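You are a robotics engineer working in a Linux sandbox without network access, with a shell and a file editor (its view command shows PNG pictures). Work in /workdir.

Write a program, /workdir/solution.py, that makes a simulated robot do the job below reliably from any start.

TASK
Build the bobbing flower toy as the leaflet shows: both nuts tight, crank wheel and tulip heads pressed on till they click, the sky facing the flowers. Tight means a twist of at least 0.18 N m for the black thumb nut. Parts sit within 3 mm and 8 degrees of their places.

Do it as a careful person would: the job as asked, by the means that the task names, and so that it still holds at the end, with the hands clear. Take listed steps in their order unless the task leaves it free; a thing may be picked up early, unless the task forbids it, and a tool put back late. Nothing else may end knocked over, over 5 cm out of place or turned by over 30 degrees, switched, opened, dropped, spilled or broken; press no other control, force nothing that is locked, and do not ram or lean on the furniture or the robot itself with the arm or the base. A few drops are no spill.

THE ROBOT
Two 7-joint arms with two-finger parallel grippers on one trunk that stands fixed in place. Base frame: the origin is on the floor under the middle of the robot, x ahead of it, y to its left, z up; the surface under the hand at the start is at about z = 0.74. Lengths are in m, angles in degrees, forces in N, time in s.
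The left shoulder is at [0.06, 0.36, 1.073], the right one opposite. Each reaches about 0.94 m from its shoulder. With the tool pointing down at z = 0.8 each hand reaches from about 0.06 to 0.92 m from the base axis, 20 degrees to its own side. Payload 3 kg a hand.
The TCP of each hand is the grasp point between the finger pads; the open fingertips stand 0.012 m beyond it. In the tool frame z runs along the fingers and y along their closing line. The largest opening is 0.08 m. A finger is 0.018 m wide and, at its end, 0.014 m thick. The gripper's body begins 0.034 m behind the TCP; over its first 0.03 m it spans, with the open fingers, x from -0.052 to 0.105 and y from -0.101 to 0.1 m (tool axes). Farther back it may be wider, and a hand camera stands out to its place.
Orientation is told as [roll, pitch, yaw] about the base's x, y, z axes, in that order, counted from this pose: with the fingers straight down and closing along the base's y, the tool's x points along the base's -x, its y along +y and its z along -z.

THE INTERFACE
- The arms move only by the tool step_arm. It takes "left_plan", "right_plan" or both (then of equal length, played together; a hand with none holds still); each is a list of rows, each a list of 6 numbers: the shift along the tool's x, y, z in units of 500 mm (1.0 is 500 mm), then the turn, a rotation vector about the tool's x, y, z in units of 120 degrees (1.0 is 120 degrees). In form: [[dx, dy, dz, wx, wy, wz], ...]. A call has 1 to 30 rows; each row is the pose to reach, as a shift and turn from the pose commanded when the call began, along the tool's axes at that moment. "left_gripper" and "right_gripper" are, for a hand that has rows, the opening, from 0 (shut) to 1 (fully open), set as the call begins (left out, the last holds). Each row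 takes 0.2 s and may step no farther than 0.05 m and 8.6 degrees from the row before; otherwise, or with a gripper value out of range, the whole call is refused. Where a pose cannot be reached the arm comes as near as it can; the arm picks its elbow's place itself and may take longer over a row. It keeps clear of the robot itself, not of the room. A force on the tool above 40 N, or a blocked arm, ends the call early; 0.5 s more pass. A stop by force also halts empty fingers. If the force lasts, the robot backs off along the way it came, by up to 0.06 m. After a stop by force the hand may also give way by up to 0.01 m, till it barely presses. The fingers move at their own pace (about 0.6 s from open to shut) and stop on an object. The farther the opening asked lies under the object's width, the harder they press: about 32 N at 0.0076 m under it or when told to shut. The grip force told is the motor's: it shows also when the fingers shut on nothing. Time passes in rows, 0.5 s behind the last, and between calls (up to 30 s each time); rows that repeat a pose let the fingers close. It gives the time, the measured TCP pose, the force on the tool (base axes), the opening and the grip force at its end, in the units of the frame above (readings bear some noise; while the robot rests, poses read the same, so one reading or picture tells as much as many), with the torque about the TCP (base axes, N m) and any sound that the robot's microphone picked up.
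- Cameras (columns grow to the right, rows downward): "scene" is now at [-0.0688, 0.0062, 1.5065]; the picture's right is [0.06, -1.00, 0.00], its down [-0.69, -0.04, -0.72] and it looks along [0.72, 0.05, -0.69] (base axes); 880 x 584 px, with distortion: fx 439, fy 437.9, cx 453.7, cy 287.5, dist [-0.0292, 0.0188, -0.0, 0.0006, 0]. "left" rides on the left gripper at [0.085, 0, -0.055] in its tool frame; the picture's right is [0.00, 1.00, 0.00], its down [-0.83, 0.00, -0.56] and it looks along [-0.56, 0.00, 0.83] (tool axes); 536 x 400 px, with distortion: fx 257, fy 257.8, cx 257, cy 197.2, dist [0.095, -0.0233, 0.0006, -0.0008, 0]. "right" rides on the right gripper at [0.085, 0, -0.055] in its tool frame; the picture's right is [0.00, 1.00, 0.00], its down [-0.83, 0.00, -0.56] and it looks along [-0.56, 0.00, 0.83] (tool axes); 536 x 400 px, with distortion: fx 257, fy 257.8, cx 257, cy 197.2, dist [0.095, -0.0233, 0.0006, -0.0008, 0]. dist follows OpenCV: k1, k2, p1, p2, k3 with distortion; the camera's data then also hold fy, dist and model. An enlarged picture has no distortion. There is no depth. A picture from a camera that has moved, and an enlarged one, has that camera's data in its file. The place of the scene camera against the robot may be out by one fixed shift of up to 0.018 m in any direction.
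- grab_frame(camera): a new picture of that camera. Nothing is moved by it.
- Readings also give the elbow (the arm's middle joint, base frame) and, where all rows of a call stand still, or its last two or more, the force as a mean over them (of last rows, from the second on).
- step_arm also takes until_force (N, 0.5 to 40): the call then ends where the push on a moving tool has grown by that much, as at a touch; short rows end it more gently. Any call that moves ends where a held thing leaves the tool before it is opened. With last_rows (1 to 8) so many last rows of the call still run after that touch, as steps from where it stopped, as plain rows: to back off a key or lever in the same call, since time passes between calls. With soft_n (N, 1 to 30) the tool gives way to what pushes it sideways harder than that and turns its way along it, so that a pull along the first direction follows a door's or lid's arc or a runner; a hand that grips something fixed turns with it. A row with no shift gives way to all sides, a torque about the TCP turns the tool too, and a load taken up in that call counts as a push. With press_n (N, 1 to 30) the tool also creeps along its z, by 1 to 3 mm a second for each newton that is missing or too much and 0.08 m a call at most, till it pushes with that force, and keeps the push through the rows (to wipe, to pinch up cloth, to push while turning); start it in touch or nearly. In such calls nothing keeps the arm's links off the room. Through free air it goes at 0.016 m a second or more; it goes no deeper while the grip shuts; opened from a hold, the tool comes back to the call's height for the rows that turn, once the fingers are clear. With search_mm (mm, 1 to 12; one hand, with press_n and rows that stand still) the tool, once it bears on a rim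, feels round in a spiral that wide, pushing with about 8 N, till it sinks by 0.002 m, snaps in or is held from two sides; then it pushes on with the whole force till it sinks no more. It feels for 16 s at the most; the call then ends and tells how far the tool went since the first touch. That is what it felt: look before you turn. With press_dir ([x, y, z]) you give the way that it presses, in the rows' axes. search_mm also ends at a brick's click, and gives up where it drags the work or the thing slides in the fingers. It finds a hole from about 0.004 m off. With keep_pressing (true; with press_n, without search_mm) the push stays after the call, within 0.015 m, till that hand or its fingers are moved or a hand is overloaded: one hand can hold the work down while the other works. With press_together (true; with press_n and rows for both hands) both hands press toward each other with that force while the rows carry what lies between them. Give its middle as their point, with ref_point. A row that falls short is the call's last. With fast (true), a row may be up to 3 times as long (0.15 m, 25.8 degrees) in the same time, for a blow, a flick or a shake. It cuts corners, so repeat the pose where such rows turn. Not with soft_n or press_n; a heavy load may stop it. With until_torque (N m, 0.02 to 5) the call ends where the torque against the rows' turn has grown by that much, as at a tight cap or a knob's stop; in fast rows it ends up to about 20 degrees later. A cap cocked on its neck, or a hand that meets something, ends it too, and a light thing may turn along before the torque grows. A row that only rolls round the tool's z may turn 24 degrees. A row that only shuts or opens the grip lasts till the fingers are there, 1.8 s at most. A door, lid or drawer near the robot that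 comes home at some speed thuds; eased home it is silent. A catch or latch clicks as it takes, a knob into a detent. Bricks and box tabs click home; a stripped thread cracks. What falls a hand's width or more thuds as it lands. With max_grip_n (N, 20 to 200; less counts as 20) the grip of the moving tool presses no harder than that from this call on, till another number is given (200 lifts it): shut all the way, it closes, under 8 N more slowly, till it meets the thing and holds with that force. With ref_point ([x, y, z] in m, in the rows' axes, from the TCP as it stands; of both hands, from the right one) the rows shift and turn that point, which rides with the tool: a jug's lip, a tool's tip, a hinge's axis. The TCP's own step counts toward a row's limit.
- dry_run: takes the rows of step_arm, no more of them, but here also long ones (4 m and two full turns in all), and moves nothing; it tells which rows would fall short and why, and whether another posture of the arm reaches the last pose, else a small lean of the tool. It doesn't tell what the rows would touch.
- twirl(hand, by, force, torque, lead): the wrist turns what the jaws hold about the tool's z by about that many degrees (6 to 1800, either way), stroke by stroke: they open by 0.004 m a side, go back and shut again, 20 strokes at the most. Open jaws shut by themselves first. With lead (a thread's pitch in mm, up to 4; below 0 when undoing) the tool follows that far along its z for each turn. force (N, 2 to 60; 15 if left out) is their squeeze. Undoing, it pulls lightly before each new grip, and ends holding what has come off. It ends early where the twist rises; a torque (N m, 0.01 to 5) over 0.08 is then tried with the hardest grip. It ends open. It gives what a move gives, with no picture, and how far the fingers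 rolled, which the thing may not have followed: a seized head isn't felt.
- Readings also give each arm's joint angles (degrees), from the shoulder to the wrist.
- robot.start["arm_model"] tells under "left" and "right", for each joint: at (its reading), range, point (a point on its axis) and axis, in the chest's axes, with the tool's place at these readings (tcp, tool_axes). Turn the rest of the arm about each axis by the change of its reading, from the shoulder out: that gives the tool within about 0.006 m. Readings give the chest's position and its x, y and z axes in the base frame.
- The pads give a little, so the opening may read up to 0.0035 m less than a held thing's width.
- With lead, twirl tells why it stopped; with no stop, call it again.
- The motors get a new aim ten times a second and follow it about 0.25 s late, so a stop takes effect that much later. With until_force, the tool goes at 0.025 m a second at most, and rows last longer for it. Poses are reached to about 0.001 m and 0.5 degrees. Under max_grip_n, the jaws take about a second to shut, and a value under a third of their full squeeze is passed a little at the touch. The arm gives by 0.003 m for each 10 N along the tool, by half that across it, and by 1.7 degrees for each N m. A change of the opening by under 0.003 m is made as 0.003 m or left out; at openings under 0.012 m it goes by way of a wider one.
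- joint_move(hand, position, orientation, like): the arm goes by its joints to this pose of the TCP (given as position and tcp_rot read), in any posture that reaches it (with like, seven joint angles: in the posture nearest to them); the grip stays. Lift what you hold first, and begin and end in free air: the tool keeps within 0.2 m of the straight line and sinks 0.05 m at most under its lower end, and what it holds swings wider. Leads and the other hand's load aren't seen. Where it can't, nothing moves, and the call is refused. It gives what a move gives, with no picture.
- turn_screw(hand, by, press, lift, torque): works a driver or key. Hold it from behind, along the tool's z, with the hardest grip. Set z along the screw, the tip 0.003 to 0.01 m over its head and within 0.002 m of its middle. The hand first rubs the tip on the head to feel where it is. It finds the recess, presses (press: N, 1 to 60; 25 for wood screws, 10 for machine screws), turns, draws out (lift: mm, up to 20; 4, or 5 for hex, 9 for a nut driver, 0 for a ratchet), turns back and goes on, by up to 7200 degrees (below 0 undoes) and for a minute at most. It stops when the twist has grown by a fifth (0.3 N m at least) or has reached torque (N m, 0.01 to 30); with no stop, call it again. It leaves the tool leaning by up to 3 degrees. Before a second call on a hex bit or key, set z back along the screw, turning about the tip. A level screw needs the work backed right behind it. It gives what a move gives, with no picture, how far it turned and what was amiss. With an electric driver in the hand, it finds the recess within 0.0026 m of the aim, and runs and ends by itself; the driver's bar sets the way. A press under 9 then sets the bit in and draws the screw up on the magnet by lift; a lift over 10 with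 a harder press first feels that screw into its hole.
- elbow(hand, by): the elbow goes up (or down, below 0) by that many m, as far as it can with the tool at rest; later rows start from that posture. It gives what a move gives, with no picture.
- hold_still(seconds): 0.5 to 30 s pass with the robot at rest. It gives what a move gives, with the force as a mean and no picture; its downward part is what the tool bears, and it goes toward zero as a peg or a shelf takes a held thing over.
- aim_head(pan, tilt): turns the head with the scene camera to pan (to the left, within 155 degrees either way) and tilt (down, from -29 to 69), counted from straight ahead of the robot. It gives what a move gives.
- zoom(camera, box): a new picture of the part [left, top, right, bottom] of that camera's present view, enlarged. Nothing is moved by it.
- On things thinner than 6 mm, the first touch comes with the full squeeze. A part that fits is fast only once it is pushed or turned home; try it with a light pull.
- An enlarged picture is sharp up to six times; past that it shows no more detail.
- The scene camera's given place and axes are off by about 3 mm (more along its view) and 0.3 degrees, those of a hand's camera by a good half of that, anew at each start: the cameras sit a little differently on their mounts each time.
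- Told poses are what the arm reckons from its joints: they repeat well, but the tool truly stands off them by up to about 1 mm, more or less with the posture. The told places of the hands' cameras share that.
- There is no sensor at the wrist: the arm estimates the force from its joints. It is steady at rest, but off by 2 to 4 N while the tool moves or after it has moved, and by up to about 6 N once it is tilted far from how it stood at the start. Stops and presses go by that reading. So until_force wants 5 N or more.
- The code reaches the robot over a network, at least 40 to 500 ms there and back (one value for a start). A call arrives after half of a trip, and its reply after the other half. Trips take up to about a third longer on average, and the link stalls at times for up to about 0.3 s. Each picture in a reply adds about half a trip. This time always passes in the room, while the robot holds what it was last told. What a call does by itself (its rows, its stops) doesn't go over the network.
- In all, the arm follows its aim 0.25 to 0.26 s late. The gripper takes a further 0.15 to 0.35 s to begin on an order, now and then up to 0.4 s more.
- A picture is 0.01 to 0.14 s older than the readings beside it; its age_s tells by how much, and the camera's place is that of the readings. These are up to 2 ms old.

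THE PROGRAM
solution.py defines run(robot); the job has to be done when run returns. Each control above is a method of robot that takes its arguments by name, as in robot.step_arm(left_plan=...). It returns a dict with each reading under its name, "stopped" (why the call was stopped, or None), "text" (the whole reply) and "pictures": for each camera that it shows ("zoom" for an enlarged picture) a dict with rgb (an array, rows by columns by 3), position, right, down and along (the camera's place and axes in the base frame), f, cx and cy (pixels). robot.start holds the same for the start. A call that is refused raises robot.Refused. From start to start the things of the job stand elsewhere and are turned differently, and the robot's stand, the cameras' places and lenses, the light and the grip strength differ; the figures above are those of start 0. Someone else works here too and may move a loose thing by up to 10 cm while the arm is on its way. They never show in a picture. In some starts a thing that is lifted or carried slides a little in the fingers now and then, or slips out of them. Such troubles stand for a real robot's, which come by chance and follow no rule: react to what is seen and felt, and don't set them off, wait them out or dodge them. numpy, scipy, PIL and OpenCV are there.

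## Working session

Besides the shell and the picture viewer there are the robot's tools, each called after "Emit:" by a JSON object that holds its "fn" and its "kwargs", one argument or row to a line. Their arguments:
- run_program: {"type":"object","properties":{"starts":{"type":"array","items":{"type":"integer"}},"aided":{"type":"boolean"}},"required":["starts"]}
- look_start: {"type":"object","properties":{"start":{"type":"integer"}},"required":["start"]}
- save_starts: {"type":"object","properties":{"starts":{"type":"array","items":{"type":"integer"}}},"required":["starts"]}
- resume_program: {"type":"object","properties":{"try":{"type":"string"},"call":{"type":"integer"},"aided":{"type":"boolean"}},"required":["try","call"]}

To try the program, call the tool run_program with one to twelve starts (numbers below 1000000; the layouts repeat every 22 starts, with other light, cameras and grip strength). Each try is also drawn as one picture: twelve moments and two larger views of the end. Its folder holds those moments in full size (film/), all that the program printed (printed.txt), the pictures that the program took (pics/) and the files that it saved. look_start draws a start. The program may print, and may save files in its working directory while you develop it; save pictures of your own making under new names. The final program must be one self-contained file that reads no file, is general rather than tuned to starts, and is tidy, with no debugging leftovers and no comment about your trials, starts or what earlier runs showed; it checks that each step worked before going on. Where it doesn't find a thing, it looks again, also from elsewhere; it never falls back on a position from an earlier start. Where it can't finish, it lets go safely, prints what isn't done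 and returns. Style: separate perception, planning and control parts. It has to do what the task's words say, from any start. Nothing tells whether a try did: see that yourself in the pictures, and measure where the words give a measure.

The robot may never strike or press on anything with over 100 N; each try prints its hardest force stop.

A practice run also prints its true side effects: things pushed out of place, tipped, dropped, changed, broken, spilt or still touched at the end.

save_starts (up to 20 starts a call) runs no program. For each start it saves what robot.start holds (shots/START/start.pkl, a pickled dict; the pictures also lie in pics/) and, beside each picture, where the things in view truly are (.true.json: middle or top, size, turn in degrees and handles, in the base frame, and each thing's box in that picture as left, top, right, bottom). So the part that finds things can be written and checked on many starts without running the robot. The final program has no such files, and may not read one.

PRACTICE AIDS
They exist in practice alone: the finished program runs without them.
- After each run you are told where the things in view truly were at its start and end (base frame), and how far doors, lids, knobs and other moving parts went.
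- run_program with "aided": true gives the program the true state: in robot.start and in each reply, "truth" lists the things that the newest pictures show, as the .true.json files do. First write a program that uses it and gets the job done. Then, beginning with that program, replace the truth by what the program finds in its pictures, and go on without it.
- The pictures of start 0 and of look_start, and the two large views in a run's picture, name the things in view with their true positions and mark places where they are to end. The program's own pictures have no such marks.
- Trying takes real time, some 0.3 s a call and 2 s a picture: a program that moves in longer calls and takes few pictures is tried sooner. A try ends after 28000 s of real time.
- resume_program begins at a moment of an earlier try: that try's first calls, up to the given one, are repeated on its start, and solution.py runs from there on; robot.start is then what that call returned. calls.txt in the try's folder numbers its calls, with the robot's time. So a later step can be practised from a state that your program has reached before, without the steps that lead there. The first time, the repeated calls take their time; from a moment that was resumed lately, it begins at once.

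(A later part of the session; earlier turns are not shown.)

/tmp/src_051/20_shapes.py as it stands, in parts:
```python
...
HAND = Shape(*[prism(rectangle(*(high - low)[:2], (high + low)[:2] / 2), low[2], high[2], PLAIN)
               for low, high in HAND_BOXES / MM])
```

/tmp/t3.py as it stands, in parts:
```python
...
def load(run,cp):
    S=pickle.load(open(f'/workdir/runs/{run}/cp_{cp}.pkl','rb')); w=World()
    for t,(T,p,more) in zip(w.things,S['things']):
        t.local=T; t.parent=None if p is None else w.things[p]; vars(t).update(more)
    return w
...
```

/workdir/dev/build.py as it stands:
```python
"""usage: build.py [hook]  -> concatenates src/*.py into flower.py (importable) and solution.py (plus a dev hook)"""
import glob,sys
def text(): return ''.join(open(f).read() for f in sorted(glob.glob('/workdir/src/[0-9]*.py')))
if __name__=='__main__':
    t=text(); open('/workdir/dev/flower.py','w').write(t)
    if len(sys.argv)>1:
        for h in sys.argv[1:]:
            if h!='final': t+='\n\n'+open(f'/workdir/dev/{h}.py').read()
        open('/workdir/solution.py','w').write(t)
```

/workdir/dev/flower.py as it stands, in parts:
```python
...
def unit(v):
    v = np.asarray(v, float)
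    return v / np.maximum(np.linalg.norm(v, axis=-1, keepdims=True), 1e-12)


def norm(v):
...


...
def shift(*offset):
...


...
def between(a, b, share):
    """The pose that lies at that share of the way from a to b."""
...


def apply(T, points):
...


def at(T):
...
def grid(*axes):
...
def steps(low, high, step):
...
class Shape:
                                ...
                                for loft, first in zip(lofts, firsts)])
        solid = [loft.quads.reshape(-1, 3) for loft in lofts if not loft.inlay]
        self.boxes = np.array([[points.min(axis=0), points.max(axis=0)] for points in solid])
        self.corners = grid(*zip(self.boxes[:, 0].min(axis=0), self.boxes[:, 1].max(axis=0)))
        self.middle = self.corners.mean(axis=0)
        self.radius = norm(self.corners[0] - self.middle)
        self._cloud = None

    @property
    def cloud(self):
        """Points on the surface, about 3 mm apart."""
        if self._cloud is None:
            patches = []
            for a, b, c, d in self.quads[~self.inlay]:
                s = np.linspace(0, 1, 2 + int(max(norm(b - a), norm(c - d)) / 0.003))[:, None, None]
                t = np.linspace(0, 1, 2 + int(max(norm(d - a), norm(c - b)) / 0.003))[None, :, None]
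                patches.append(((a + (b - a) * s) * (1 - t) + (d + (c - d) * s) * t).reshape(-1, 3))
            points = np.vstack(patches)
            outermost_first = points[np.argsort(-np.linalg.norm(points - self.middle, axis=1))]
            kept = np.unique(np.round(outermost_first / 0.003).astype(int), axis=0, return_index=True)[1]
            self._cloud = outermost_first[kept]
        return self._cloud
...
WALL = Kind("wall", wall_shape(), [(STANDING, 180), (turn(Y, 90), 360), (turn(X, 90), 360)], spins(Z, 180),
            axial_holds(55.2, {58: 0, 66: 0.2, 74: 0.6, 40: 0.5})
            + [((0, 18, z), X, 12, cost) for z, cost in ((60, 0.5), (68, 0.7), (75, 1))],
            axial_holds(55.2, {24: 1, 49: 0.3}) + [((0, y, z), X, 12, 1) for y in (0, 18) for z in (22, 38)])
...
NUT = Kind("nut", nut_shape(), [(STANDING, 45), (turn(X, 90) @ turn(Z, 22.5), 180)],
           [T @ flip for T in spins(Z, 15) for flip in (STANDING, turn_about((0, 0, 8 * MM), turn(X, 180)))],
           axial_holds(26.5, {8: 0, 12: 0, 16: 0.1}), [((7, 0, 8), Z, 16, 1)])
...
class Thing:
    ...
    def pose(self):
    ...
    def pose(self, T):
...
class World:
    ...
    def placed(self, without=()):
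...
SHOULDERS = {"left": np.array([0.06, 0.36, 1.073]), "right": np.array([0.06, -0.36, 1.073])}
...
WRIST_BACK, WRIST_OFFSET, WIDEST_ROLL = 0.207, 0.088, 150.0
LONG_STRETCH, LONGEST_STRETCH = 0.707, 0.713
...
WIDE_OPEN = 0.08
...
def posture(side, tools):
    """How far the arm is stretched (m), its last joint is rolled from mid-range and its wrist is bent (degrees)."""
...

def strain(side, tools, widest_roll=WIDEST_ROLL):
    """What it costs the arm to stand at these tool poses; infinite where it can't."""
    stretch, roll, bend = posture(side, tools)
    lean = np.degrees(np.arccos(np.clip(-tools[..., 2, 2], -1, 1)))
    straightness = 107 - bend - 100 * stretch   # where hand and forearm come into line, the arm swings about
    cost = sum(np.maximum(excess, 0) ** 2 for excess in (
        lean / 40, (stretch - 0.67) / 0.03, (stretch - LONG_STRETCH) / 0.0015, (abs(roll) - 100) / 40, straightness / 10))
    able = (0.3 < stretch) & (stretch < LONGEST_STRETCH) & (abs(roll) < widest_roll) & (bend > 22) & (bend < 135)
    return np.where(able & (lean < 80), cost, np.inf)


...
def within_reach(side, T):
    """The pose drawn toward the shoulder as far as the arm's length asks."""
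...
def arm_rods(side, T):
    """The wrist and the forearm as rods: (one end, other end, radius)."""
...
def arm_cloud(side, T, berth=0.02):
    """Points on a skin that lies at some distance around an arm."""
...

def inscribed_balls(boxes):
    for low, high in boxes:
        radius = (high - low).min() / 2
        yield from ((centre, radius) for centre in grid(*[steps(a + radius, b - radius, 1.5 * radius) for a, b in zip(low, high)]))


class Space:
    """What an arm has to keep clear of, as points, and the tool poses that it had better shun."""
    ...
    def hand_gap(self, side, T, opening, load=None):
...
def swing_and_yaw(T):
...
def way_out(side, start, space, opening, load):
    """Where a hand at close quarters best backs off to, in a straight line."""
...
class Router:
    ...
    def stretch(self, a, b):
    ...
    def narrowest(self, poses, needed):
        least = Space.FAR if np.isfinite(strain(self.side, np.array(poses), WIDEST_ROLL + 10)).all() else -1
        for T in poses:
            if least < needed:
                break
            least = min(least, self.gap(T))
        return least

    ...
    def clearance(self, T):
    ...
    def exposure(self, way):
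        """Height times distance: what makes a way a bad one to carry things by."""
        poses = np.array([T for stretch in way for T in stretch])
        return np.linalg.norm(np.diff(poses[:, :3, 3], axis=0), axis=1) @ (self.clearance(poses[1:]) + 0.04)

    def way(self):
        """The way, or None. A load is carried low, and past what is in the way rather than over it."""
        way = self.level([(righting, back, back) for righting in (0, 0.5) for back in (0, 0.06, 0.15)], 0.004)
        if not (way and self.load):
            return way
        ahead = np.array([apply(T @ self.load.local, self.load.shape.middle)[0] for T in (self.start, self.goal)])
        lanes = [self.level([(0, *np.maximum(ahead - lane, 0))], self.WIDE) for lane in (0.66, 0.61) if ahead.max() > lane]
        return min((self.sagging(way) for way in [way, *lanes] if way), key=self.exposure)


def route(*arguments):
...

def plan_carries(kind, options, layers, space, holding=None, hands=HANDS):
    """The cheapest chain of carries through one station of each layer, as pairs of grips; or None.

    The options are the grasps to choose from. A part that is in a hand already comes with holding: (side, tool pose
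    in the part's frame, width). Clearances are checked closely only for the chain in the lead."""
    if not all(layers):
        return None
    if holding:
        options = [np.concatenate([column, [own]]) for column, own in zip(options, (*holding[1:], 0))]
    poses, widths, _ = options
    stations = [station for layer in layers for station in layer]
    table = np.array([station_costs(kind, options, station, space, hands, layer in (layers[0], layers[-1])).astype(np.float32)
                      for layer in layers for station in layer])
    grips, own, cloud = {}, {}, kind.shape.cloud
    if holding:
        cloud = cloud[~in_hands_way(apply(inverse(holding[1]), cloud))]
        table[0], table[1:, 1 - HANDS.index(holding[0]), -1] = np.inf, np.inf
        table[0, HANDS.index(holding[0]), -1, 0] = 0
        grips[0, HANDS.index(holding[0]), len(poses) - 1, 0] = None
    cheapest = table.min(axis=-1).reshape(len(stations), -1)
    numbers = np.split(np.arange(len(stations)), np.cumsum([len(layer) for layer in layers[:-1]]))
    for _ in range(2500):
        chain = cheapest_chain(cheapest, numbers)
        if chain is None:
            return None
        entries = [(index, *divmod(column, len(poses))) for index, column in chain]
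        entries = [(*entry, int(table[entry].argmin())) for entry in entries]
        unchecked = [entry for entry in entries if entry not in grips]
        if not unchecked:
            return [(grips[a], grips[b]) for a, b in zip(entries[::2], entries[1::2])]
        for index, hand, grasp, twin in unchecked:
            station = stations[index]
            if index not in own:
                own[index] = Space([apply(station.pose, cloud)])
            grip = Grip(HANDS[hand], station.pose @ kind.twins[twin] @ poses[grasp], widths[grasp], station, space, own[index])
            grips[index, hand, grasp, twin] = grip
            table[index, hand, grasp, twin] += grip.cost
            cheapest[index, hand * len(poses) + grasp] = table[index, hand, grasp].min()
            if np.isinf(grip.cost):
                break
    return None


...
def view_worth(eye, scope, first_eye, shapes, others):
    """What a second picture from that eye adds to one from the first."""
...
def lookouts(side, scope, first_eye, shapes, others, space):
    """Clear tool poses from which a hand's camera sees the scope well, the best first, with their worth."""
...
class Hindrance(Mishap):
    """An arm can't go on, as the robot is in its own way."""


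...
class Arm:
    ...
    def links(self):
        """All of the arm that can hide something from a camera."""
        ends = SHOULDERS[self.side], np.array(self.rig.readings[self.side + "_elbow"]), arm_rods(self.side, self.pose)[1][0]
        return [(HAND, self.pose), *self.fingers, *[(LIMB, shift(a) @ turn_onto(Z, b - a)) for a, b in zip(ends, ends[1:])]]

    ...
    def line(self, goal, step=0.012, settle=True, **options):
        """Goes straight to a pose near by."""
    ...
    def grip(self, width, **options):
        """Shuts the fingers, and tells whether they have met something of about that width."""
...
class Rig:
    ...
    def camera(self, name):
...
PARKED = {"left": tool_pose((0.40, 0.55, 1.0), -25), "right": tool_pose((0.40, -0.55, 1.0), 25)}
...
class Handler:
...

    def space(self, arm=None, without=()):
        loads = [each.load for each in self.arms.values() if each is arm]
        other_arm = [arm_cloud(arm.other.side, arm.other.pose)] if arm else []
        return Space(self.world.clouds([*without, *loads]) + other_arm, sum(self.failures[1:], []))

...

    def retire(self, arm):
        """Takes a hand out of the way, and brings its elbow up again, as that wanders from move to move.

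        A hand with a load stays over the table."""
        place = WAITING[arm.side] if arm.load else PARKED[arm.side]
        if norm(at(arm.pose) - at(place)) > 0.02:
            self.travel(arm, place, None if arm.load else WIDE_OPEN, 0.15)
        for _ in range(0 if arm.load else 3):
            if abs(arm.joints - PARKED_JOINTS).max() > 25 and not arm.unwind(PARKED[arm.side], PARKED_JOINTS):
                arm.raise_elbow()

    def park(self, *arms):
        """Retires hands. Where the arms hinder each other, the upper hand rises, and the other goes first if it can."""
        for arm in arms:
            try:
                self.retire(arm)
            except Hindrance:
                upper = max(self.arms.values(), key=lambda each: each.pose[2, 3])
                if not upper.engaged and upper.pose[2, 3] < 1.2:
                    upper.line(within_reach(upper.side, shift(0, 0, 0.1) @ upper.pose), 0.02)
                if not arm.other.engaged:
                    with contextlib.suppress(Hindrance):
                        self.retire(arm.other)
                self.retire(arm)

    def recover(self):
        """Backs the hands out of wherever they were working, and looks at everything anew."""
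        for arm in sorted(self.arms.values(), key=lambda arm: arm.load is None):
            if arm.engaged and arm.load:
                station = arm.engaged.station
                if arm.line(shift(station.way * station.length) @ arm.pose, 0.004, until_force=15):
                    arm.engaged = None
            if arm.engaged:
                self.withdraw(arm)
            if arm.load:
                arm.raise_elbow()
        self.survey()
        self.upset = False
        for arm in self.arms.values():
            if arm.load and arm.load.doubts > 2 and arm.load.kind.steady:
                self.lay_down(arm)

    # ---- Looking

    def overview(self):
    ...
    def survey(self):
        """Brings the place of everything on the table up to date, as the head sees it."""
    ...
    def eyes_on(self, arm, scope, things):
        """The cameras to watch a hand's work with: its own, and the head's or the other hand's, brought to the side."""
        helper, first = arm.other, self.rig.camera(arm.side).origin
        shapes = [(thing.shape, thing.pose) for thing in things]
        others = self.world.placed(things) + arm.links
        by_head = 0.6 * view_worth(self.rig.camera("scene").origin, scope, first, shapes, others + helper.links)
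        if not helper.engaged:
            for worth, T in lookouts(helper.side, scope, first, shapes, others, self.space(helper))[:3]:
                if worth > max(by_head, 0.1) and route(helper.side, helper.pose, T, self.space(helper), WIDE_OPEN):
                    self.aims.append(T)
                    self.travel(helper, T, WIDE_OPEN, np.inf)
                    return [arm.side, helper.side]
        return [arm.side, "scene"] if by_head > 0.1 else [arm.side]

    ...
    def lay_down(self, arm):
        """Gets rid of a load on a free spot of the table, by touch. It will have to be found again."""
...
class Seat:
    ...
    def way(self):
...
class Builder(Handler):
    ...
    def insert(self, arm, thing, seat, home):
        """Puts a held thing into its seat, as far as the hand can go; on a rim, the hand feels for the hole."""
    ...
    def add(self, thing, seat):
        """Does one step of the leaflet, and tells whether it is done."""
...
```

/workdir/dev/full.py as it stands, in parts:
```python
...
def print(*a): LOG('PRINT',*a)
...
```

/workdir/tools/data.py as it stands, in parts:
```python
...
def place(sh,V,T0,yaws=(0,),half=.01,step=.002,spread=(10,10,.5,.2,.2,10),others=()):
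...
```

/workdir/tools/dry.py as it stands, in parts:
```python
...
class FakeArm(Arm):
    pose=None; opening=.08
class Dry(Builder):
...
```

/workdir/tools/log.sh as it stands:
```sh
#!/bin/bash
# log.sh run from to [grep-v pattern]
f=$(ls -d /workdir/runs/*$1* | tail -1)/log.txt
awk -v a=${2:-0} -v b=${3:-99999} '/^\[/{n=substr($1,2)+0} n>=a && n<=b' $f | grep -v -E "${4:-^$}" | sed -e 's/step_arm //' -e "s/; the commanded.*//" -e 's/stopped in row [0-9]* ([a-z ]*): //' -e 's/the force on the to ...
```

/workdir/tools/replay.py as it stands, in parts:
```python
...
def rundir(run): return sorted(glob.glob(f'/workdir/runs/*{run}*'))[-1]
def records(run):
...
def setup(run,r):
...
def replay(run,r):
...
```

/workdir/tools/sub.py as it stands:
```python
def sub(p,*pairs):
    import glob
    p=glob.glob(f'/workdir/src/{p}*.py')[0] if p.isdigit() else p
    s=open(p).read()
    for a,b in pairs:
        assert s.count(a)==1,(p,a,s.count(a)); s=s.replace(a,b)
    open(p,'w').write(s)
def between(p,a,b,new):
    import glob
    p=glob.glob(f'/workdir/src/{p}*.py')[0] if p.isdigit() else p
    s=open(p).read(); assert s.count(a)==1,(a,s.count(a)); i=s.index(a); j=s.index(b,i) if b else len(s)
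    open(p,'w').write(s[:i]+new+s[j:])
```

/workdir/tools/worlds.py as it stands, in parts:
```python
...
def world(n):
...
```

```bash
cd /workdir; W=200 tools/log.sh 052_start322 699 700 "fit " | head -20; for s in 312 313 314 315 316 317 319 320; do grep -A3 "plan fence" runs/052_start$s/log.txt | grep -E "pick|place" | cut -c1-130; done; echo; for s in 303 304 305 307 309 310; do grep -A3 "plan toadstool" runs/051_start$s/log.txt | grep -E "pick|place" | cut -c1-70|tr '\n' ' '; echo; done;  for s in 312 313 314 315 316 317 319 320 321 322; do grep -A3 "plan toadstool" runs/052_start$s/log.txt | grep -E "pick|place" | cut -c1-70|tr '\n' ' '; echo; done; echo; grep -h "TEXT.*out of reach.*(row" runs/05[12]_start3*/log.txt | sed 's/.*TEXT//; s/row [0-9]*//g; s/short by.*//' | sort | uniq -c
```

```text
[699] right 16 {} [ 542.1 -2.1 1120. ] yaw -39 lean 7>119 F [ 0.1 -1.7 0.1] o 80.0 (J, [10, 8, 26, 103, 4, 70, 73]) 
[699] TEXT right hand out of reach, approached as far as the arm can: row 1 (row 1: the arm would meet the other arm; short by 0.03 m and 3.0 degrees)
[700] right 9 {} [ 541.8 -1.6 1219.4] yaw -39 lean 7>119 F [ 0. -1.3 -1. ] o 80.0 
[700] !! install there is no clear way for the left hand
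[700] PRINT Trouble: there is no clear way for the left hand.
[700] recover
[700] survey
[700] !! survey there is no clear way for the left hand
[700] !! recover there is no clear way for the left hand
[700] PRINT Trouble: there is no clear way for the left hand.
[700] recover
[700] survey
[700] !! survey there is no clear way for the left hand
[700] !! recover there is no clear way for the left hand
[700] PRINT Trouble: there is no clear way for the left hand.
[700] recover
[700] survey
[700] !! survey there is no clear way for the left hand
[700] !! recover there is no clear way for the left hand
[700] PRINT Trouble: there is no clear way for the left hand.
      pick left [860.3 272.4 790.4] yaw -123 lean 45>58 open 35 back [-21. -33.  39.] cost 1.3 in-part [ 65. -10.  43.]
      place left [ 664.1 -135.8  788. ] yaw -159 lean 45>21 open 35 back [-36. -14.  39.] cost 1.3 in-part [ 65. -10.  43.] 3.5s
      pick left [807.2 257.8 790.7] yaw -134 lean 45>46 open 35 back [-27. -28.  39.] cost 1.1 in-part [66. -9. 42.]
      place left [ 677.6 -116.   787.7] yaw -150 lean 45>30 open 26 back [-34. -20.  39.] cost 2.6 in-part [66. -9. 42.] 1.5s
      pick left [837.3 292.2 790.4] yaw -125 lean 45>55 open 35 back [-22. -32.  39.] cost 1.1 in-part [66. -9. 42.]
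      place left [ 688.4 -106.7  787.9] yaw -148 lean 45>32 open 26 back [-33. -21.  39.] cost 2.6 in-part [66. -9. 42.] 2.4s
      pick left [780.7 295.7 790. ] yaw -140 lean 45>40 open 35 back [-30. -25.  39.] cost 1.1 in-part [66. -9. 42.]
      place left [708.5 -79.1 787.9] yaw -151 lean 45>29 open 26 back [-34. -19.  39.] cost 2.6 in-part [66. -9. 42.] 4.1s
      pick left [825.6 229.6 789.8] yaw -127 lean 45>53 open 35 back [-23. -31.  39.] cost 1.1 in-part [66. -9. 42.]
      place left [ 647.7 -157.8  787.3] yaw -154 lean 45>26 open 26 back [-35. -17.  39.] cost 2.6 in-part [66. -9. 42.] 2.1s
      pick left [862.5 246.2 790.6] yaw -120 lean 45>60 open 35 back [-20. -34.  39.] cost 1.3 in-part [ 65. -10.  43.]
      place left [ 662.6 -155.4  788.7] yaw -160 lean 45>20 open 35 back [-36. -14.  39.] cost 1.3 in-part [ 65. -10.  43.] 1.6s
      pick left [882.7 291.  790.8] yaw -121 lean 45>59 open 35 back [-20. -33.  39.] cost 1.3 in-part [ 65. -10.  43.]
      place left [ 665.  -117.5  788.5] yaw -154 lean 45>26 open 35 back [-35. -17.  39.] cost 1.3 in-part [ 65. -10.  43.] 2.0s
      pick left [849.9 295.8 791.2] yaw -124 lean 45>56 open 35 back [-22. -32.  39.] cost 1.3 in-part [ 65. -10.  43.]
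      place left [ 682.8 -108.9  787.8] yaw -152 lean 45>28 open 35 back [-34. -18.  39.] cost 1.3 in-part [ 65. -10.  43.] 1.2s

      pick right [ 846.  -149.5  793.7] yaw -104 lean 45>76 open 56 ba       place right [685.3 101.5 780. ] yaw -165 lean 45>15 open 56 back       pick right [686.3 -12.3 783.1] yaw 158 lean 52>-30 open 47 back        place right [ 560.  -114.2  764.1] yaw -90 lean 51>90 open 56 ba       pick held       place right [ 560.1 -113.4  758.2] yaw -89 lean 52>88 open 54 ba       pick left [ 560.  -111.   755.8] yaw -90 lean 17>-89 open 56 bac       place left [683.8 101.4 784.8] yaw -166 lean 53>14 open 47 back  
      pick right [ 874.4 -145.6  794. ] yaw 167 lean 45>-12 open 56 ba       place right [670.4 138.7 780.1] yaw -164 lean 45>16 open 56 back 
      pick right [ 821.5 -206.8  794. ] yaw 152 lean 45>-28 open 47 ba       place right [694.1 117.1 780.5] yaw -165 lean 45>15 open 56 back 
      pick right [ 849.9 -182.   792.9] yaw 147 lean 45>-33 open 47 ba       place right [684.5 115.3 779.6] yaw -166 lean 45>14 open 56 back 
      pick right [ 839.4 -173.9  793.9] yaw 71 lean 45>71 open 56 back       place right [696.5 110.  784.9] yaw 1 lean 45>1 open 56 back [-3 
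      pick right [ 874.  -179.5  793.5] yaw 163 lean 45>-17 open 56 ba       place right [673.3 112.5 780. ] yaw -166 lean 45>14 open 56 back 
      pick right [ 828.7 -180.8  794. ] yaw -93 lean 45>88 open 56 bac       place right [697.1 116.9 780.3] yaw -166 lean 45>15 open 56 back 
      pick right [ 845.4 -159.4  794. ] yaw -107 lean 45>73 open 56 ba       place right [702.3 121.3 779.9] yaw -166 lean 45>14 open 56 back       pick held       place right [703.3 121.  780.8] yaw 177 lean 60>-2 open 54 back        pick held       place right [701.7 122.  783.4] yaw -167 lean 44>12 open 54 back 
      pick right [ 906.9 -212.1  794. ] yaw 164 lean 45>-16 open 56 ba       place right [702.1 172.5 780.4] yaw -166 lean 45>14 open 56 back 
      pick right [ 846.8 -178.5  793.8] yaw -98 lean 45>82 open 56 bac       place right [730.9  99.4 780.1] yaw -169 lean 45>11 open 56 back 
      pick right [ 832.8 -205.6  793.9] yaw 162 lean 45>-18 open 56 ba       place right [673.6 137.2 779.7] yaw -165 lean 45>15 open 41 back 
      pick right [ 830.1 -209.2  793.9] yaw 154 lean 45>-26 open 47 ba       place right [697.2 127.2 780.3] yaw -169 lean 45>11 open 56 back 
      pick right [ 837.7 -209.3  793.9] yaw 150 lean 45>-30 open 47 ba       place right [681.4 120.2 780.1] yaw -166 lean 45>14 open 56 back 
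      pick right [ 843.9 -213.1  794. ] yaw 162 lean 45>-18 open 47 ba       place right [688.9 111.8 779.8] yaw -167 lean 45>12 open 56 back 
      pick right [ 833.8 -190.7  793.7] yaw 149 lean 45>-31 open 56 ba       place right [655.4 125.2 780.2] yaw -162 lean 45>18 open 56 back 
      pick right [ 909.9 -156.1  793.8] yaw -174 lean 45>6 open 56 bac       place right [705.5 108.3 780.2] yaw -168 lean 45>13 open 56 back       pick held       place right [706.7 110.4 783.3] yaw -171 lean 49>17 open 39 back 

     16  left hand out of reach, approached as far as the arm can:  (: joint 6 at its end (1 is at the shoulder); 
      3  left hand out of reach, approached as far as the arm can:  (: the arm would meet the other arm; 
      3  right hand out of reach, approached as far as the arm can:  (: joint 2, 7 at its end (1 is at the shoulder); 
    150  right hand out of reach, approached as far as the arm can:  (: the arm would meet the other arm; 
```

```bash
cd /workdir; W=200 tools/log.sh 052_start313 315 330 "fit " | head -40; grep -l "would meet the other" runs/05[12]_start3*/log.txt | while read f; do echo $f; grep -B1 "would meet the other" $f | grep step_arm | head -2 | cut -c1-130; done
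```

```text
[316] right 1 {right_gripper: 0.0} [ 698.3 -141.1 758. ] yaw -107 lean 45>73 F [ 0.6 -1.9 0.5] o 16.8 
[317] right 3 {} [ 697.8 -140.5 773.1] yaw -107 lean 45>73 F [ 1.1 -0.7 -0.5] o 17.8 
[317] carry
[318] right 22 {} [652. -95.9 827.4] yaw 4 lean 41>55 F [ 2. -1.2 -0.3] o 16.8 (J, [52, 38, -30, 114, 108, 33, -69]) 
[319] right 17 {} [664.8 -50.9 901.2] yaw 117 lean 42>35 F [ 1.4 -0.9 -0.1] o 16.8 (J, [69, 38, -41, 111, 106, 18, -172]) 
[320] right 19 {} [673.2 -19.2 911.5] yaw -172 lean 44>24 F [ 0.9 -0.9 0.7] o 16.8 (J, [101, 99, -88, 113, 128, 57, -209]) 
[320] TEXT right hand out of reach, approached as far as the arm can: row 12 (row 12: joint 2, 7 at its end (1 is at the shoulder); short by 0.032 m and 7.0 degrees)
[320] !! carry the right hand fell short of its goal
[320] !! install the right hand fell short of its goal
[320] PRINT Trouble: the right hand fell short of its goal.
[320] recover
[321] elbow right 0 {by: 0.15} [673.4 -19.6 911.2] yaw -172 lean 44>24 F [ 0.7 -0.9 0.8] o 16.8 (J, [101, 99, -88, 113, 128, 57, -209]) 
[321] TEXT right hand out of reach, approached as far as the arm can: row 1
[321] survey
[322] install leaf pair
[322] plan leaf pair
[322] -> plan 
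 pick held
 place right [735.1 -17.3 889.5] yaw -158 lean 45>22 open 39 back [-36. -15. 39.] cost 1.1 in-part [ 1. 1. 18.] 0.6s
[322] carry
[323] right 12 {} [695.4 -17.4 977.4] yaw -168 lean 44>22 F [-0.1 -1. 1. ] o 16.8 
[323] TEXT right hand out of reach, approached as far as the arm can: row 6 (row 6: joint 2, 7 at its end (1 is at the shoulder); short by 0.02 m and 6.0 degrees)
[323] !! carry the right hand fell short of its goal
[323] !! install the right hand fell short of its goal
[323] PRINT Trouble: the right hand fell short of its goal.
[323] recover
[324] elbow right 0 {by: 0.15} [695.3 -17.3 977.3] yaw -168 lean 44>22 F [-0.1 -1. 1.2] o 16.8 (J, [97, 99, -96, 110, 123, 62, -209]) 
[324] TEXT right hand out of reach, approached as far as the arm can: row 1
[324] survey
[325] install leaf pair
[325] plan leaf pair
[325] -> plan 
 pick held
 place right [735.1 -17.3 889.5] yaw -158 lean 45>22 open 39 back [-36. -15. 39.] cost 1.1 in-part [ 1. 1. 18.] 1.3s
[325] carry
[326] right 10 {} [698.7 -15. 978.2] yaw -168 lean 44>22 F [-0.7 -0.4 0.6] o 16.8 
[326] TEXT right hand out of reach, approached as far as the arm can: row 4 (row 4: joint 2, 7 at its end (1 is at the shoulder); short by 0.016 m and 5.0 degrees)
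[326] !! carry the right hand fell short of its goal
[326] !! install the right hand fell short of its goal
[326] PRINT Trouble: the right hand fell short of its goal.
runs/051_start303/log.txt
[29 63s]   step_arm right 14 {} [ 628.9   58.7 1000.2] yaw 30 lean 6>28 F [-0.4  0.7  0.1] o 80.0   
runs/051_start304/log.txt
[29 66s]   step_arm right 17 {} [721.4  54.  999.4] yaw 60 lean 6>60 F [-1.1  0.2 -0.1] o 80.0 ('J', [22, 46, 15, 62, -9, 67, -25]
[551 1024s]   step_arm right 17 {} [ 521.   -22.3 1119.6] yaw -40 lean 7>118 F [0.1 0.4 1. ] o 77.7 ('J', [-8, 3, 42, 109, 5, 68, 
runs/051_start305/log.txt
[609 1106s]   step_arm right 18 {} [ 580.1  157.  1017.2] yaw -60 lean 9>121 F [-2.6 -2.7 -1.5] o 77.9 ('J', [19, 40, 34, 76, -13,
runs/051_start307/log.txt
[272 563s]   step_arm left 19 {} [ 564.3  -51.  1120.9] yaw -15 lean 18>-14 F [0.9 1.1 1. ] o 79.7 ('J', [18, 9, 24, 106, -15, 52,
runs/051_start308/log.txt
[574 1058s]   step_arm right 18 {} [ 545.3   26.  1120.5] yaw -43 lean 7>117 F [-0.9  0.3  0.3] o 77.9 ('J', [-2, 13, 42, 99, -2, 
[583 1069s]   step_arm right 19 {'right_gripper': 1.0} [ 542.7   15.2 1121.1] yaw -41 lean 8>117 F [-0.2 -0.6  2.4] o 77.9 ('J', [
runs/051_start309/log.txt
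[555 1036s]   step_arm right 19 {} [ 604.6  114.5 1017. ] yaw -60 lean 9>119 F [ 0.6  1.2 -0.7] o 77.9 ('J', [15, 37, 32, 79, -11,
runs/051_start310/log.txt
[610 1068s]   step_arm right 17 {} [587.5  54.  958.8] yaw -60 lean 9>118 F [0.1 0.2 0. ] o 77.8 ('J', [6, 32, 36, 98, -11, 54, 10
runs/052_start311/log.txt
[226 669s]   step_arm left 30 {'left_gripper': 0.971} [ 564.9  -66.9 1038.2] yaw -15 lean 18>-16 F [-4.3 -0.2 -3.7] o 79.8 ('J', [
runs/052_start312/log.txt
[591 1306s]   step_arm right 17 {} [ 571.   120.5 1015.3] yaw -60 lean 9>119 F [ 0.1  0.4 -0.5] o 77.7 ('J', [10, 35, 40, 87, -14,
runs/052_start313/log.txt
[624 1592s]   step_arm right 17 {} [ 578.4  140.4 1024.6] yaw -60 lean 9>121 F [-0.5 -0.4 -1. ] o 78.0 ('J', [60, 35, -24, 79, 24,
runs/052_start314/log.txt
[642 1563s]   step_arm right 18 {} [ 587.2  150.9 1005.1] yaw -60 lean 9>118 F [ 0.6 -0.2  2.7] o 77.9 ('J', [16, 42, 37, 77, -16,
runs/052_start315/log.txt
[217 712s]   step_arm left 16 {} [ 541.   -52.7 1079.5] yaw -15 lean 17>-16 F [ 0.  -0.3 -0.5] o 79.7 ('J', [18, 8, 25, 113, -16, 
runs/052_start316/log.txt
[614 1438s]   step_arm right 16 {} [581.6  49.5 966.8] yaw -60 lean 9>118 F [ 0.4 -0.8  0.9] o 77.8 ('J', [51, 26, -17, 100, 20, 5
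runs/052_start317/log.txt
[599 1474s]   step_arm right 16 {} [ 570.1   99.9 1098.8] yaw -60 lean 9>121 F [-0.5 -0.4 -0.7] o 77.8 ('J', [9, 28, 40, 83, -10, 
runs/052_start318/log.txt
[28 82s]   step_arm right 16 {} [ 713.    25.2 1001.1] yaw 60 lean 6>59 F [ 0.1  0.7 -0.1] o 80.1 ('J', [15, 41, 22, 72, -13, 64, 
runs/052_start319/log.txt
[29 84s]   step_arm right 16 {} [ 721.4   28.6 1000.3] yaw 60 lean 6>59 F [-1.3 -0.8 -0.9] o 79.9 ('J', [18, 43, 18, 69, -10, 65, 
[567 1302s]   step_arm right 18 {} [ 593.9   90.9 1020.1] yaw -60 lean 9>119 F [-1.2 -2.2 -1. ] o 77.9 ('J', [13, 32, 32, 87, -8, 
runs/052_start320/log.txt
[674 1545s]   step_arm right 18 {} [ 609.2   99.1 1000.8] yaw -60 lean 9>121 F [0.7 0.3 0.5] o 77.9 ('J', [14, 37, 32, 82, -10, 64
runs/052_start322/log.txt
[687 1552s]   step_arm right 19 {} [ 543.9    3.  1120.3] yaw -39 lean 7>120 F [-0.6 -2.5 -0.7] o 80.0 ('J', [11, 9, 26, 102, 3, 7
[696 1568s]   step_arm right 20 {'right_gripper': 1.0} [ 542.   -2. 1120.] yaw -39 lean 7>119 F [ 0.4 -1.9  0. ] o 80.0 ('J', [10,
```

```bash
cd /workdir; export OMP_NUM_THREADS=1; cat > /tmp/t5.py <<'EOF'
exec(open('/workdir/tools/replay.py').read().split("if __name__")[0])
import re
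def seg(a,b,n=25): return a+np.linspace(0,1,n)[:,None]*(b-a)
for run in sorted(glob.glob('/workdir/runs/05[12]_start3*')):
    run=os.path.basename(run); txt=open(rundir(run)+'/log.txt').read()
    hits={int(m[1]):m[2] for m in re.finditer(r'\[(\d+) \d+s\]\s+TEXT.*other arm; short by (\S+)',txt)}
    for r in records(run):
        if r['name']=='measure' and (r['n'] in hits or r['n']-1 in hits):
            b,a=setup(run,r); arm=a[0]; h=arm.other
            def limbs(x):
                E=np.array(b.rig.readings[x.side+'_elbow']); W=arm_rods(x.side,x.pose)[1][0]
                return dict(up=seg(SHOULDERS[x.side],E),fore=seg(E,W),wr=seg(at(x.pose)-.207*x.pose[:3,2],at(x.pose)-.1*x.pose[:3,2]))
            A,H=limbs(arm),limbs(h); H['hand']=apply(h.pose,HAND.cloud); H['tip']=at(h.pose)[None]
            d={(k,j):np.linalg.norm(A[k][:,None]-H[j],axis=2).min() for k in A for j in H}
            print(run[-3:],r['n'],a[1].kind.name,hits.get(r['n']),hits.get(r['n']-1),[(k,round(v*1000)) for k,v in sorted(d.items(),key=lambda kv:kv[1])[:3]], 'model',round(b.space(h).hand_gap(h.side,h.pose,.08)*1000))
EOF
python /tmp/t5.py; sed -n 1,12p src/20_shapes.py | head -0; grep -n "^LIMB\|^HAND\|^FINGER" -A3 src/20_shapes.py | head -30
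```

```text
303 29 wall 0.005 None [(('fore', 'hand'), 91), (('fore', 'wr'), 194), (('fore', 'tip'), 194)] model 30
304 29 wall 0.025 None [(('fore', 'hand'), 132), (('wr', 'hand'), 141), (('wr', 'tip'), 178)] model 24
304 551 fence 0.025 None [(('fore', 'hand'), 116), (('fore', 'tip'), 133), (('up', 'hand'), 181)] model 30
305 609 fence 0.027 None [(('fore', 'hand'), 120), (('up', 'hand'), 179), (('fore', 'fore'), 186)] model 30
307 272 crank wheel 0.012 None [(('fore', 'hand'), 132), (('up', 'hand'), 205), (('fore', 'tip'), 213)] model 30
308 574 fence 0.004 None [(('fore', 'hand'), 116), (('fore', 'tip'), 134), (('up', 'hand'), 174)] model 30
309 555 fence 0.003 None [(('fore', 'hand'), 105), (('up', 'hand'), 198), (('fore', 'fore'), 204)] model 30
310 610 fence 0.026 None [(('fore', 'hand'), 97), (('fore', 'fore'), 179), (('wr', 'hand'), 201)] model 28
312 591 fence 0.025 None [(('fore', 'hand'), 106), (('up', 'hand'), 185), (('fore', 'fore'), 196)] model 30
313 624 fence 0.009 None [(('fore', 'hand'), 99), (('up', 'hand'), 156), (('fore', 'fore'), 190)] model 30
314 642 fence 0.015 None [(('fore', 'hand'), 118), (('up', 'hand'), 183), (('fore', 'fore'), 184)] model 30
315 217 crank wheel 0.019 None [(('fore', 'hand'), 96), (('up', 'hand'), 177), (('fore', 'tip'), 188)] model 30
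316 614 fence 0.008 None [(('fore', 'hand'), 97), (('fore', 'fore'), 180), (('fore', 'tip'), 203)] model 30
317 599 fence 0.006 None [(('fore', 'hand'), 116), (('up', 'hand'), 179), (('fore', 'tip'), 191)] model 30
318 28 wall 0.008 None [(('fore', 'hand'), 141), (('wr', 'hand'), 150), (('wr', 'tip'), 187)] model 30
319 29 wall 0.004 None [(('fore', 'hand'), 137), (('wr', 'hand'), 145), (('wr', 'tip'), 182)] model 30
319 567 fence 0.006 None [(('fore', 'hand'), 98), (('fore', 'tip'), 196), (('up', 'hand'), 199)] model 30
320 674 fence 0.016 None [(('fore', 'hand'), 100), (('fore', 'fore'), 201), (('fore', 'tip'), 202)] model 30
322 687 fence 0.011 None [(('fore', 'hand'), 114), (('fore', 'tip'), 130), (('up', 'hand'), 188)] model 30
240:HAND_BOXES = MM * np.array([(-20, 20, -101, 101, -64, -34), (-24, 24, -104, 104, -112, -64),
241-                            (-53, -20, -17, 17, -82, -44), (74, 109, -13, 13, -84, -49), (24, 80, -7, 7, -100, -70),
242-                            (-46, 46, -46, 46, -250, -108), (0, 75, -92, 92, -152, -113)]
243-                           ).reshape(-1, 3, 2).transpose(0, 2, 1)
244:FINGER_BOXES = MM * np.array([(-9, 9, 0, 14.5, -5, 12), (-9.5, 9.5, 8, 19, -12, -5), (-10, 10, 10, 23, -18, -12),
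245-                              (-10.5, 10.5, 10, 26.5, -30, -18), (-10.5, 10.5, 0, 26.5, -34, -30)]
246-                             ).reshape(-1, 3, 2).transpose(0, 2, 1)
247:FINGER = finger_shape()
248:LIMB = Shape(lathe([(0, -70), (50, -55), (72, -10), (72, 370), (55, 425), (0, 445)], PLAIN, n=8))
249:HAND = Shape(*[prism(rectangle(*(high - low)[:2], (high + low)[:2] / 2), low[2], high[2], PLAIN)
250-               for low, high in HAND_BOXES / MM])
```

```bash
cd /workdir; export OMP_NUM_THREADS=1; cat > /tmp/e3.py <<'EOF'
import sys; sys.path.insert(0,'/workdir/tools')
from sub import *
sub('50',('''def strain(side, tools, widest_roll=WIDEST_ROLL):
    """What it costs the arm to stand at these tool poses; infinite where it can't."""''',
'''def strain(side, tools, leeway=0):
    """What it costs the arm to stand at these tool poses; infinite where it can't. In passing it has some leeway (degrees)."""'''),
('''    able = (0.3 < stretch) & (stretch < LONGEST_STRETCH) & (abs(roll) < widest_roll) & (bend > 22) & (bend < 135)
    return np.where(able & (lean < 80), cost, np.inf)''',
'''    able = (0.3 < stretch) & (stretch < LONGEST_STRETCH) & (abs(roll) < WIDEST_ROLL + leeway) & (lean < 80)
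    return np.where(able & (bend > 22) & (bend < 135) & (straightness < 21 + leeway / 2), cost, np.inf)'''),
('np.array(poses), WIDEST_ROLL + 10)','np.array(poses), leeway=10)'),
('''def inscribed_balls(''','''def forearm_reserve(side, T, elbow):
    """Points that fill the room round a forearm which the robot keeps the other hand out of."""
    wrist, ball = arm_rods(side, T)[1][0], unit(grid(*[(-1, -0.55, -0.18, 0.18, 0.55, 1)] * 3))
    return np.vstack([wrist + s * (elbow - wrist) + radius * ball for s in steps(0, 1, 0.1) for radius in (0.11, 0.15)])


def inscribed_balls('''),
('''        """Height times distance: what makes a way a bad one to carry things by."""
        poses = np.array([T for stretch in way for T in stretch])
        return np.linalg.norm(np.diff(poses[:, :3, 3], axis=0), axis=1) @ (self.clearance(poses[1:]) + 0.04)''',
'''        """What makes a way a bad one to carry things by: its length, its height and its nearness to the table's edge."""
        poses = np.array([T for stretch in way for T in stretch])
        brink = np.maximum(0.67 - (poses @ self.load.local)[:, 0, 3], 0)
        return np.linalg.norm(np.diff(poses[:, :3, 3], axis=0), axis=1) @ (self.clearance(poses) + brink + 0.04)[1:]'''),
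('for lane in (0.66, 0.61) if','for lane in (0.67, 0.64, 0.61) if'),
('''    grips, own, cloud = {}, {}, kind.shape.cloud
''','''    grips, own, cloud, weighed = {}, {}, kind.shape.cloud, set()
'''),
('''        if not unchecked:
            return [(grips[a], grips[b]) for a, b in zip(entries[::2], entries[1::2])]
''','''        if not unchecked:
            carries = list(zip(entries[::2], entries[1::2]))
            twists = {a: twist_cost(grips[a], grips[b]) for a, b in carries if grips[a] and a not in weighed}
            if not any(twists.values()):
                return [(grips[a], grips[b]) for a, b in carries]
            for entry in filter(twists.get, twists):
                weighed.add(entry)
                surcharge(entry, twists[entry])
'''),
('''            table[index, hand, grasp, twin] += grip.cost
            cheapest[index, hand * len(poses) + grasp] = table[index, hand, grasp].min()
''','''            surcharge((index, hand, grasp, twin), grip.cost)
'''),
('''    for _ in range(2500):
        chain = cheapest_chain''','''
    def surcharge(entry, cost):
        table[entry] += cost
        cheapest[entry[0], entry[1] * len(poses) + entry[2]] = table[entry[:3]].min()

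    for _ in range(2500):
        chain = cheapest_chain'''),
('''def plan_carries(''','''def twist_cost(pick, place):
    """What it costs to roll the wrist a long way round between two grips."""
    return max(abs(posture(pick.side, pick.tool)[1] - posture(place.side, place.tool)[1]) - 120, 0) / 50


def plan_carries('''))
sub('60',('''    @property
    def other(self):''','''    @property
    def elbow(self):
        return np.array(self.rig.readings[self.side + "_elbow"])

    @property
    def other(self):'''),
('''SHOULDERS[self.side], np.array(self.rig.readings[self.side + "_elbow"]), arm_rods''','''SHOULDERS[self.side], self.elbow, arm_rods'''),
('''"""An arm can't go on, as the robot is in its own way."""''','''"""An arm can't go on, as something or the robot itself is in its way."""'''))
between('70','    def space(self, arm=None','    def retire(','''    def space(self, arm=None, without=(), aloof=False):
        """What there is to keep clear of; for a given arm, the other arm too, and by a wide berth if it is to keep aloof."""
        clouds = self.world.clouds([*without, arm and arm.load])
        if arm:
            clouds.append(arm_cloud(arm.other.side, arm.other.pose))
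        if aloof:
            clouds.append(forearm_reserve(arm.other.side, arm.other.pose, arm.other.elbow))
        return Space(clouds, sum(self.failures[1:], []))

    def travel(self, arm, goal, opening=None, tolerance=0.012):
        """Takes a hand to a pose by a clear way."""
        space, hand = self.space(arm), (arm.opening if opening is None else opening, arm.load)
        stretches = (route(arm.side, arm.pose, goal, self.space(arm, aloof=True), *hand)
                     or route(arm.side, arm.pose, goal, space, *hand))
        if stretches is None and space.hand_gap(arm.side, arm.pose, *hand) < 0.02:
            arm.line(way_out(arm.side, arm.pose, space, arm.opening, arm.load), 0.005, until_force=12)
            stretches = route(arm.side, arm.pose, goal, space, *hand)
        if stretches is None:
            raise Hindrance(f"there is no clear way for the {arm.side} hand")
        poses = [T for stretch in stretches for T in stretch + stretch[-1:]]
        arm.run(poses + poses[-1:] * 2, opening)
        if norm(at(arm.pose) - at(goal)) > tolerance:
            raise Hindrance(f"the {arm.side} hand fell short of its goal")

''')
between('70','    def park(self, *arms):','    def recover(','''    def park(self, *arms):
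        """Retires hands. Where the arms hinder each other, the upper hand rises, and then both go as they can."""
        try:
            for arm in arms:
                self.retire(arm)
        except Hindrance:
            upper, lower = sorted(self.arms.values(), key=lambda arm: -arm.pose[2, 3])
            if not upper.engaged and upper.pose[2, 3] < 1.2:
                upper.line(within_reach(upper.side, shift(0, 0, min(1.24 - upper.pose[2, 3], 0.1)) @ upper.pose), 0.02)
            for arm in (upper, lower):
                with contextlib.suppress(Hindrance):
                    if not arm.engaged:
                        self.retire(arm)
            for arm in arms:
                self.retire(arm)

''')
sub('70',('''        self.survey()
        self.upset = False
        for arm in self.arms.values():
            if arm.load and arm.load.doubts > 2 and arm.load.kind.steady:
                self.lay_down(arm)
''','''        self.survey()
        self.upset = False
        for arm in self.arms.values():
            if arm.load and arm.load.doubts > 2 and arm.load.kind.steady:
                self.lay_down(arm)
            elif arm.load and arm.load.doubts > 1:
                self.park(arm)
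'''),
('''            for worth, T in lookouts(helper.side, scope, first, shapes, others, self.space(helper))[:3]:
                if worth > max(by_head, 0.1) and route(helper.side, helper.pose, T, self.space(helper), WIDE_OPEN):''',
'''            space = self.space(helper, aloof=True)
            for worth, T in lookouts(helper.side, scope, first, shapes, others, space)[:3]:
                if worth > max(by_head, 0.1) and route(helper.side, helper.pose, T, space, WIDE_OPEN):'''))
EOF
cp dev/flower.py /tmp/flower_052.py; python /tmp/e3.py; python dev/build.py; grep -n "doubts" src/*.py; sed -i 's/    pose=None; opening=.08/    pose=None; opening=.08; elbow=np.zeros(3)/' tools/dry.py
cat > /tmp/t6.py <<'EOF'
exec(open('/workdir/tools/replay.py').read().split("if __name__")[0])
VERB[0]=False
def PS(T): return f"{(at(T)*1000).round().astype(int).tolist()} yaw {swing_and_yaw(T)[1]:.0f}"
for run in sys.argv[1:]:
    seen=set()
    for r in records(run):
        if r['name']=='measure':
            b,a=setup(run,r); arm,thing,seat,eyes=a; h=arm.other
            if thing.kind.name in seen and thing.kind not in (WALL,NUT): continue
            seen.add(thing.kind.name)
            first=b.rig.camera(arm.side).origin; things=[thing,seat.host]; scope=seat.scope
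            shapes=[(t.shape,t.pose) for t in things]; others=b.world.placed(things)+arm.links
            head=.6*view_worth(b.rig.camera('scene').origin,scope,first,shapes,others)
            out=[]
            for al in (False,True):
                sp=b.space(h,aloof=al); L=lookouts(h.side,scope,first,shapes,others,sp)[:3]
                L=[(w,T) for w,T in L if route(h.side,PARKED[h.side],T,sp,.08)]
                out.append(f'{L[0][0]:.2f} {PS(L[0][1])}' if L else 'NONE')
            if out[0]!=out[1]: print(run[-3:],thing.kind.name,arm.side,f'head {head:.2f} |',' => '.join(out),flush=True)
EOF
(python /tmp/t6.py 052_start312 052_start322 052_start320 > /tmp/o1.txt 2>&1) & python /tmp/t6.py 052_start316 051_start304 052_start317; wait; cat /tmp/o1.txt
```

```text
src/25_things.py:132:        self.lost, self.stray, self.doubts = False, False, 0
src/25_things.py:165:        self.settled, self.stray, self.doubts = self.local, False, 0
src/70_job.py:104:            if arm.load and arm.load.doubts > 2 and arm.load.kind.steady:
src/70_job.py:106:            elif arm.load and arm.load.doubts > 1:
src/70_job.py:699:                        arm.load.doubts += 1
316 camshaft right head 0.10 | 0.84 [624, 164, 957] yaw -45 => 0.75 [575, 213, 997] yaw -45
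316 deck right head 0.27 | 0.40 [696, 144, 946] yaw -60 => 0.33 [611, 176, 1086] yaw -45
316 nut left head 0.06 | 0.23 [601, -61, 1086] yaw 60 => 0.22 [659, -67, 981] yaw 75
316 crank wheel right head 0.10 | 0.37 [567, -49, 857] yaw -15 => 0.29 [430, -12, 904] yaw -15
316 leaf pair right head 0.20 | 0.32 [456, 70, 1078] yaw -15 => 0.26 [459, 151, 1017] yaw -30
316 fence left head 0.00 | 0.53 [582, 49, 932] yaw -60 => 0.15 [664, -395, 863] yaw 90
304 wall left head 0.24 | 0.68 [721, 55, 849] yaw 60 => 0.65 [740, -18, 884] yaw 75
304 camshaft left head 0.54 | 0.80 [577, -53, 957] yaw 30 => 0.72 [517, -88, 997] yaw 30
304 deck left head 0.31 | 0.37 [517, -88, 1021] yaw 30 => 0.30 [683, -215, 1021] yaw 75
304 nut left head 0.08 | 0.22 [594, -39, 1086] yaw 60 => 0.21 [546, -6, 936] yaw 45
304 crank wheel right head 0.11 | 0.35 [551, -39, 858] yaw -15 => 0.29 [413, -2, 904] yaw -15
304 leaf pair right head 0.20 | 0.38 [493, 70, 993] yaw -15 => 0.36 [515, 124, 993] yaw -30
304 purple tulip right head 0.13 | 0.30 [608, 113, 1003] yaw -45 => 0.29 [607, 189, 1038] yaw -60
304 fence left head 0.00 | 0.44 [560, 148, 989] yaw -60 => 0.17 [748, -335, 864] yaw 105
317 wall left head 0.38 | 0.65 [737, 33, 849] yaw 60 => 0.62 [707, -19, 884] yaw 60
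317 deck left head 0.30 | 0.43 [604, -63, 981] yaw 30 => 0.36 [544, -97, 1021] yaw 30
317 crank wheel right head 0.10 | 0.34 [512, -44, 879] yaw -15 => 0.22 [493, 35, 964] yaw -30
317 long stem right head 0.00 | 0.18 [476, 109, 1022] yaw -15 => 0.15 [740, 260, 1088] yaw -90
317 leaf pair right head 0.17 | 0.30 [518, 45, 996] yaw -15 => 0.27 [474, 137, 1021] yaw -30
317 fence left head 0.00 | 0.46 [570, 100, 990] yaw -60 => 0.15 [681, -393, 864] yaw 90
312 wall left head 0.37 | 0.71 [729, 11, 849] yaw 60 => 0.65 [699, -41, 884] yaw 60
312 wall left head 0.40 | 0.60 [726, 9, 849] yaw 60 => 0.59 [687, -58, 989] yaw 60
312 camshaft right head 0.22 | 0.82 [635, 156, 957] yaw -45 => 0.73 [586, 205, 997] yaw -45
312 nut left head 0.09 | 0.24 [575, -35, 1087] yaw 45 => 0.20 [678, -76, 982] yaw 75
312 crank wheel right head 0.10 | 0.32 [509, -53, 879] yaw -15 => 0.27 [531, 2, 879] yaw -30
312 short stem right head 0.00 | 0.16 [735, 183, 982] yaw -90 => 0.21 [678, 192, 1087] yaw -75
312 long stem right head 0.00 | 0.17 [476, 101, 1022] yaw -15 => 0.10 [798, 245, 1087] yaw -105
312 purple tulip right head 0.13 | 0.30 [632, 82, 1003] yaw -45 => 0.27 [590, 125, 1038] yaw -45
312 fence left head 0.00 | 0.43 [571, 120, 989] yaw -60 => 0.15 [682, -373, 864] yaw 90
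322 wall left head 0.24 | 0.43 [642, 80, 884] yaw 30 => 0.38 [717, 5, 884] yaw 60
322 camshaft right head 0.13 | 0.84 [633, 165, 957] yaw -45 => 0.74 [584, 214, 997] yaw -45
322 deck right head 0.21 | 0.54 [708, 145, 946] yaw -60 => 0.38 [677, 198, 981] yaw -60
322 nut left head 0.08 | 0.23 [741, 11, 947] yaw 105 => 0.22 [593, -42, 1087] yaw 60
322 crank wheel right head 0.10 | 0.35 [532, -50, 924] yaw -15 => 0.23 [492, 34, 964] yaw -30
322 leaf pair right head 0.23 | 0.40 [577, 30, 973] yaw -15 => 0.37 [512, 47, 994] yaw -15
322 fence left head 0.00 | 0.44 [594, 186, 989] yaw -60 => 0.16 [782, -297, 864] yaw 105
320 camshaft right head 0.17 | 0.83 [645, 164, 957] yaw -45 => 0.74 [596, 213, 997] yaw -45
320 nut left head 0.07 | 0.21 [618, -70, 1086] yaw 60 => 0.21 [676, -76, 981] yaw 75
320 crank wheel right head 0.11 | 0.36 [573, -74, 857] yaw -15 => 0.34 [509, -57, 879] yaw -15
320 long stem right head 0.00 | 0.19 [732, 191, 1031] yaw -90 => 0.16 [732, 247, 1087] yaw -90
320 leaf pair right head 0.22 | 0.37 [511, 32, 994] yaw -15 => 0.35 [438, 52, 1019] yaw -15
320 yellow tulip right head 0.17 | 0.31 [572, 66, 1025] yaw -15 => 0.28 [601, 97, 1056] yaw -30
320 fence left head 0.00 | 0.53 [610, 100, 932] yaw -60 => 0.26 [614, -335, 863] yaw 75
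320 sky left head 0.00 | 0.22 [696, -103, 1064] yaw 60 => 0.39 [744, -122, 1064] yaw 75
```

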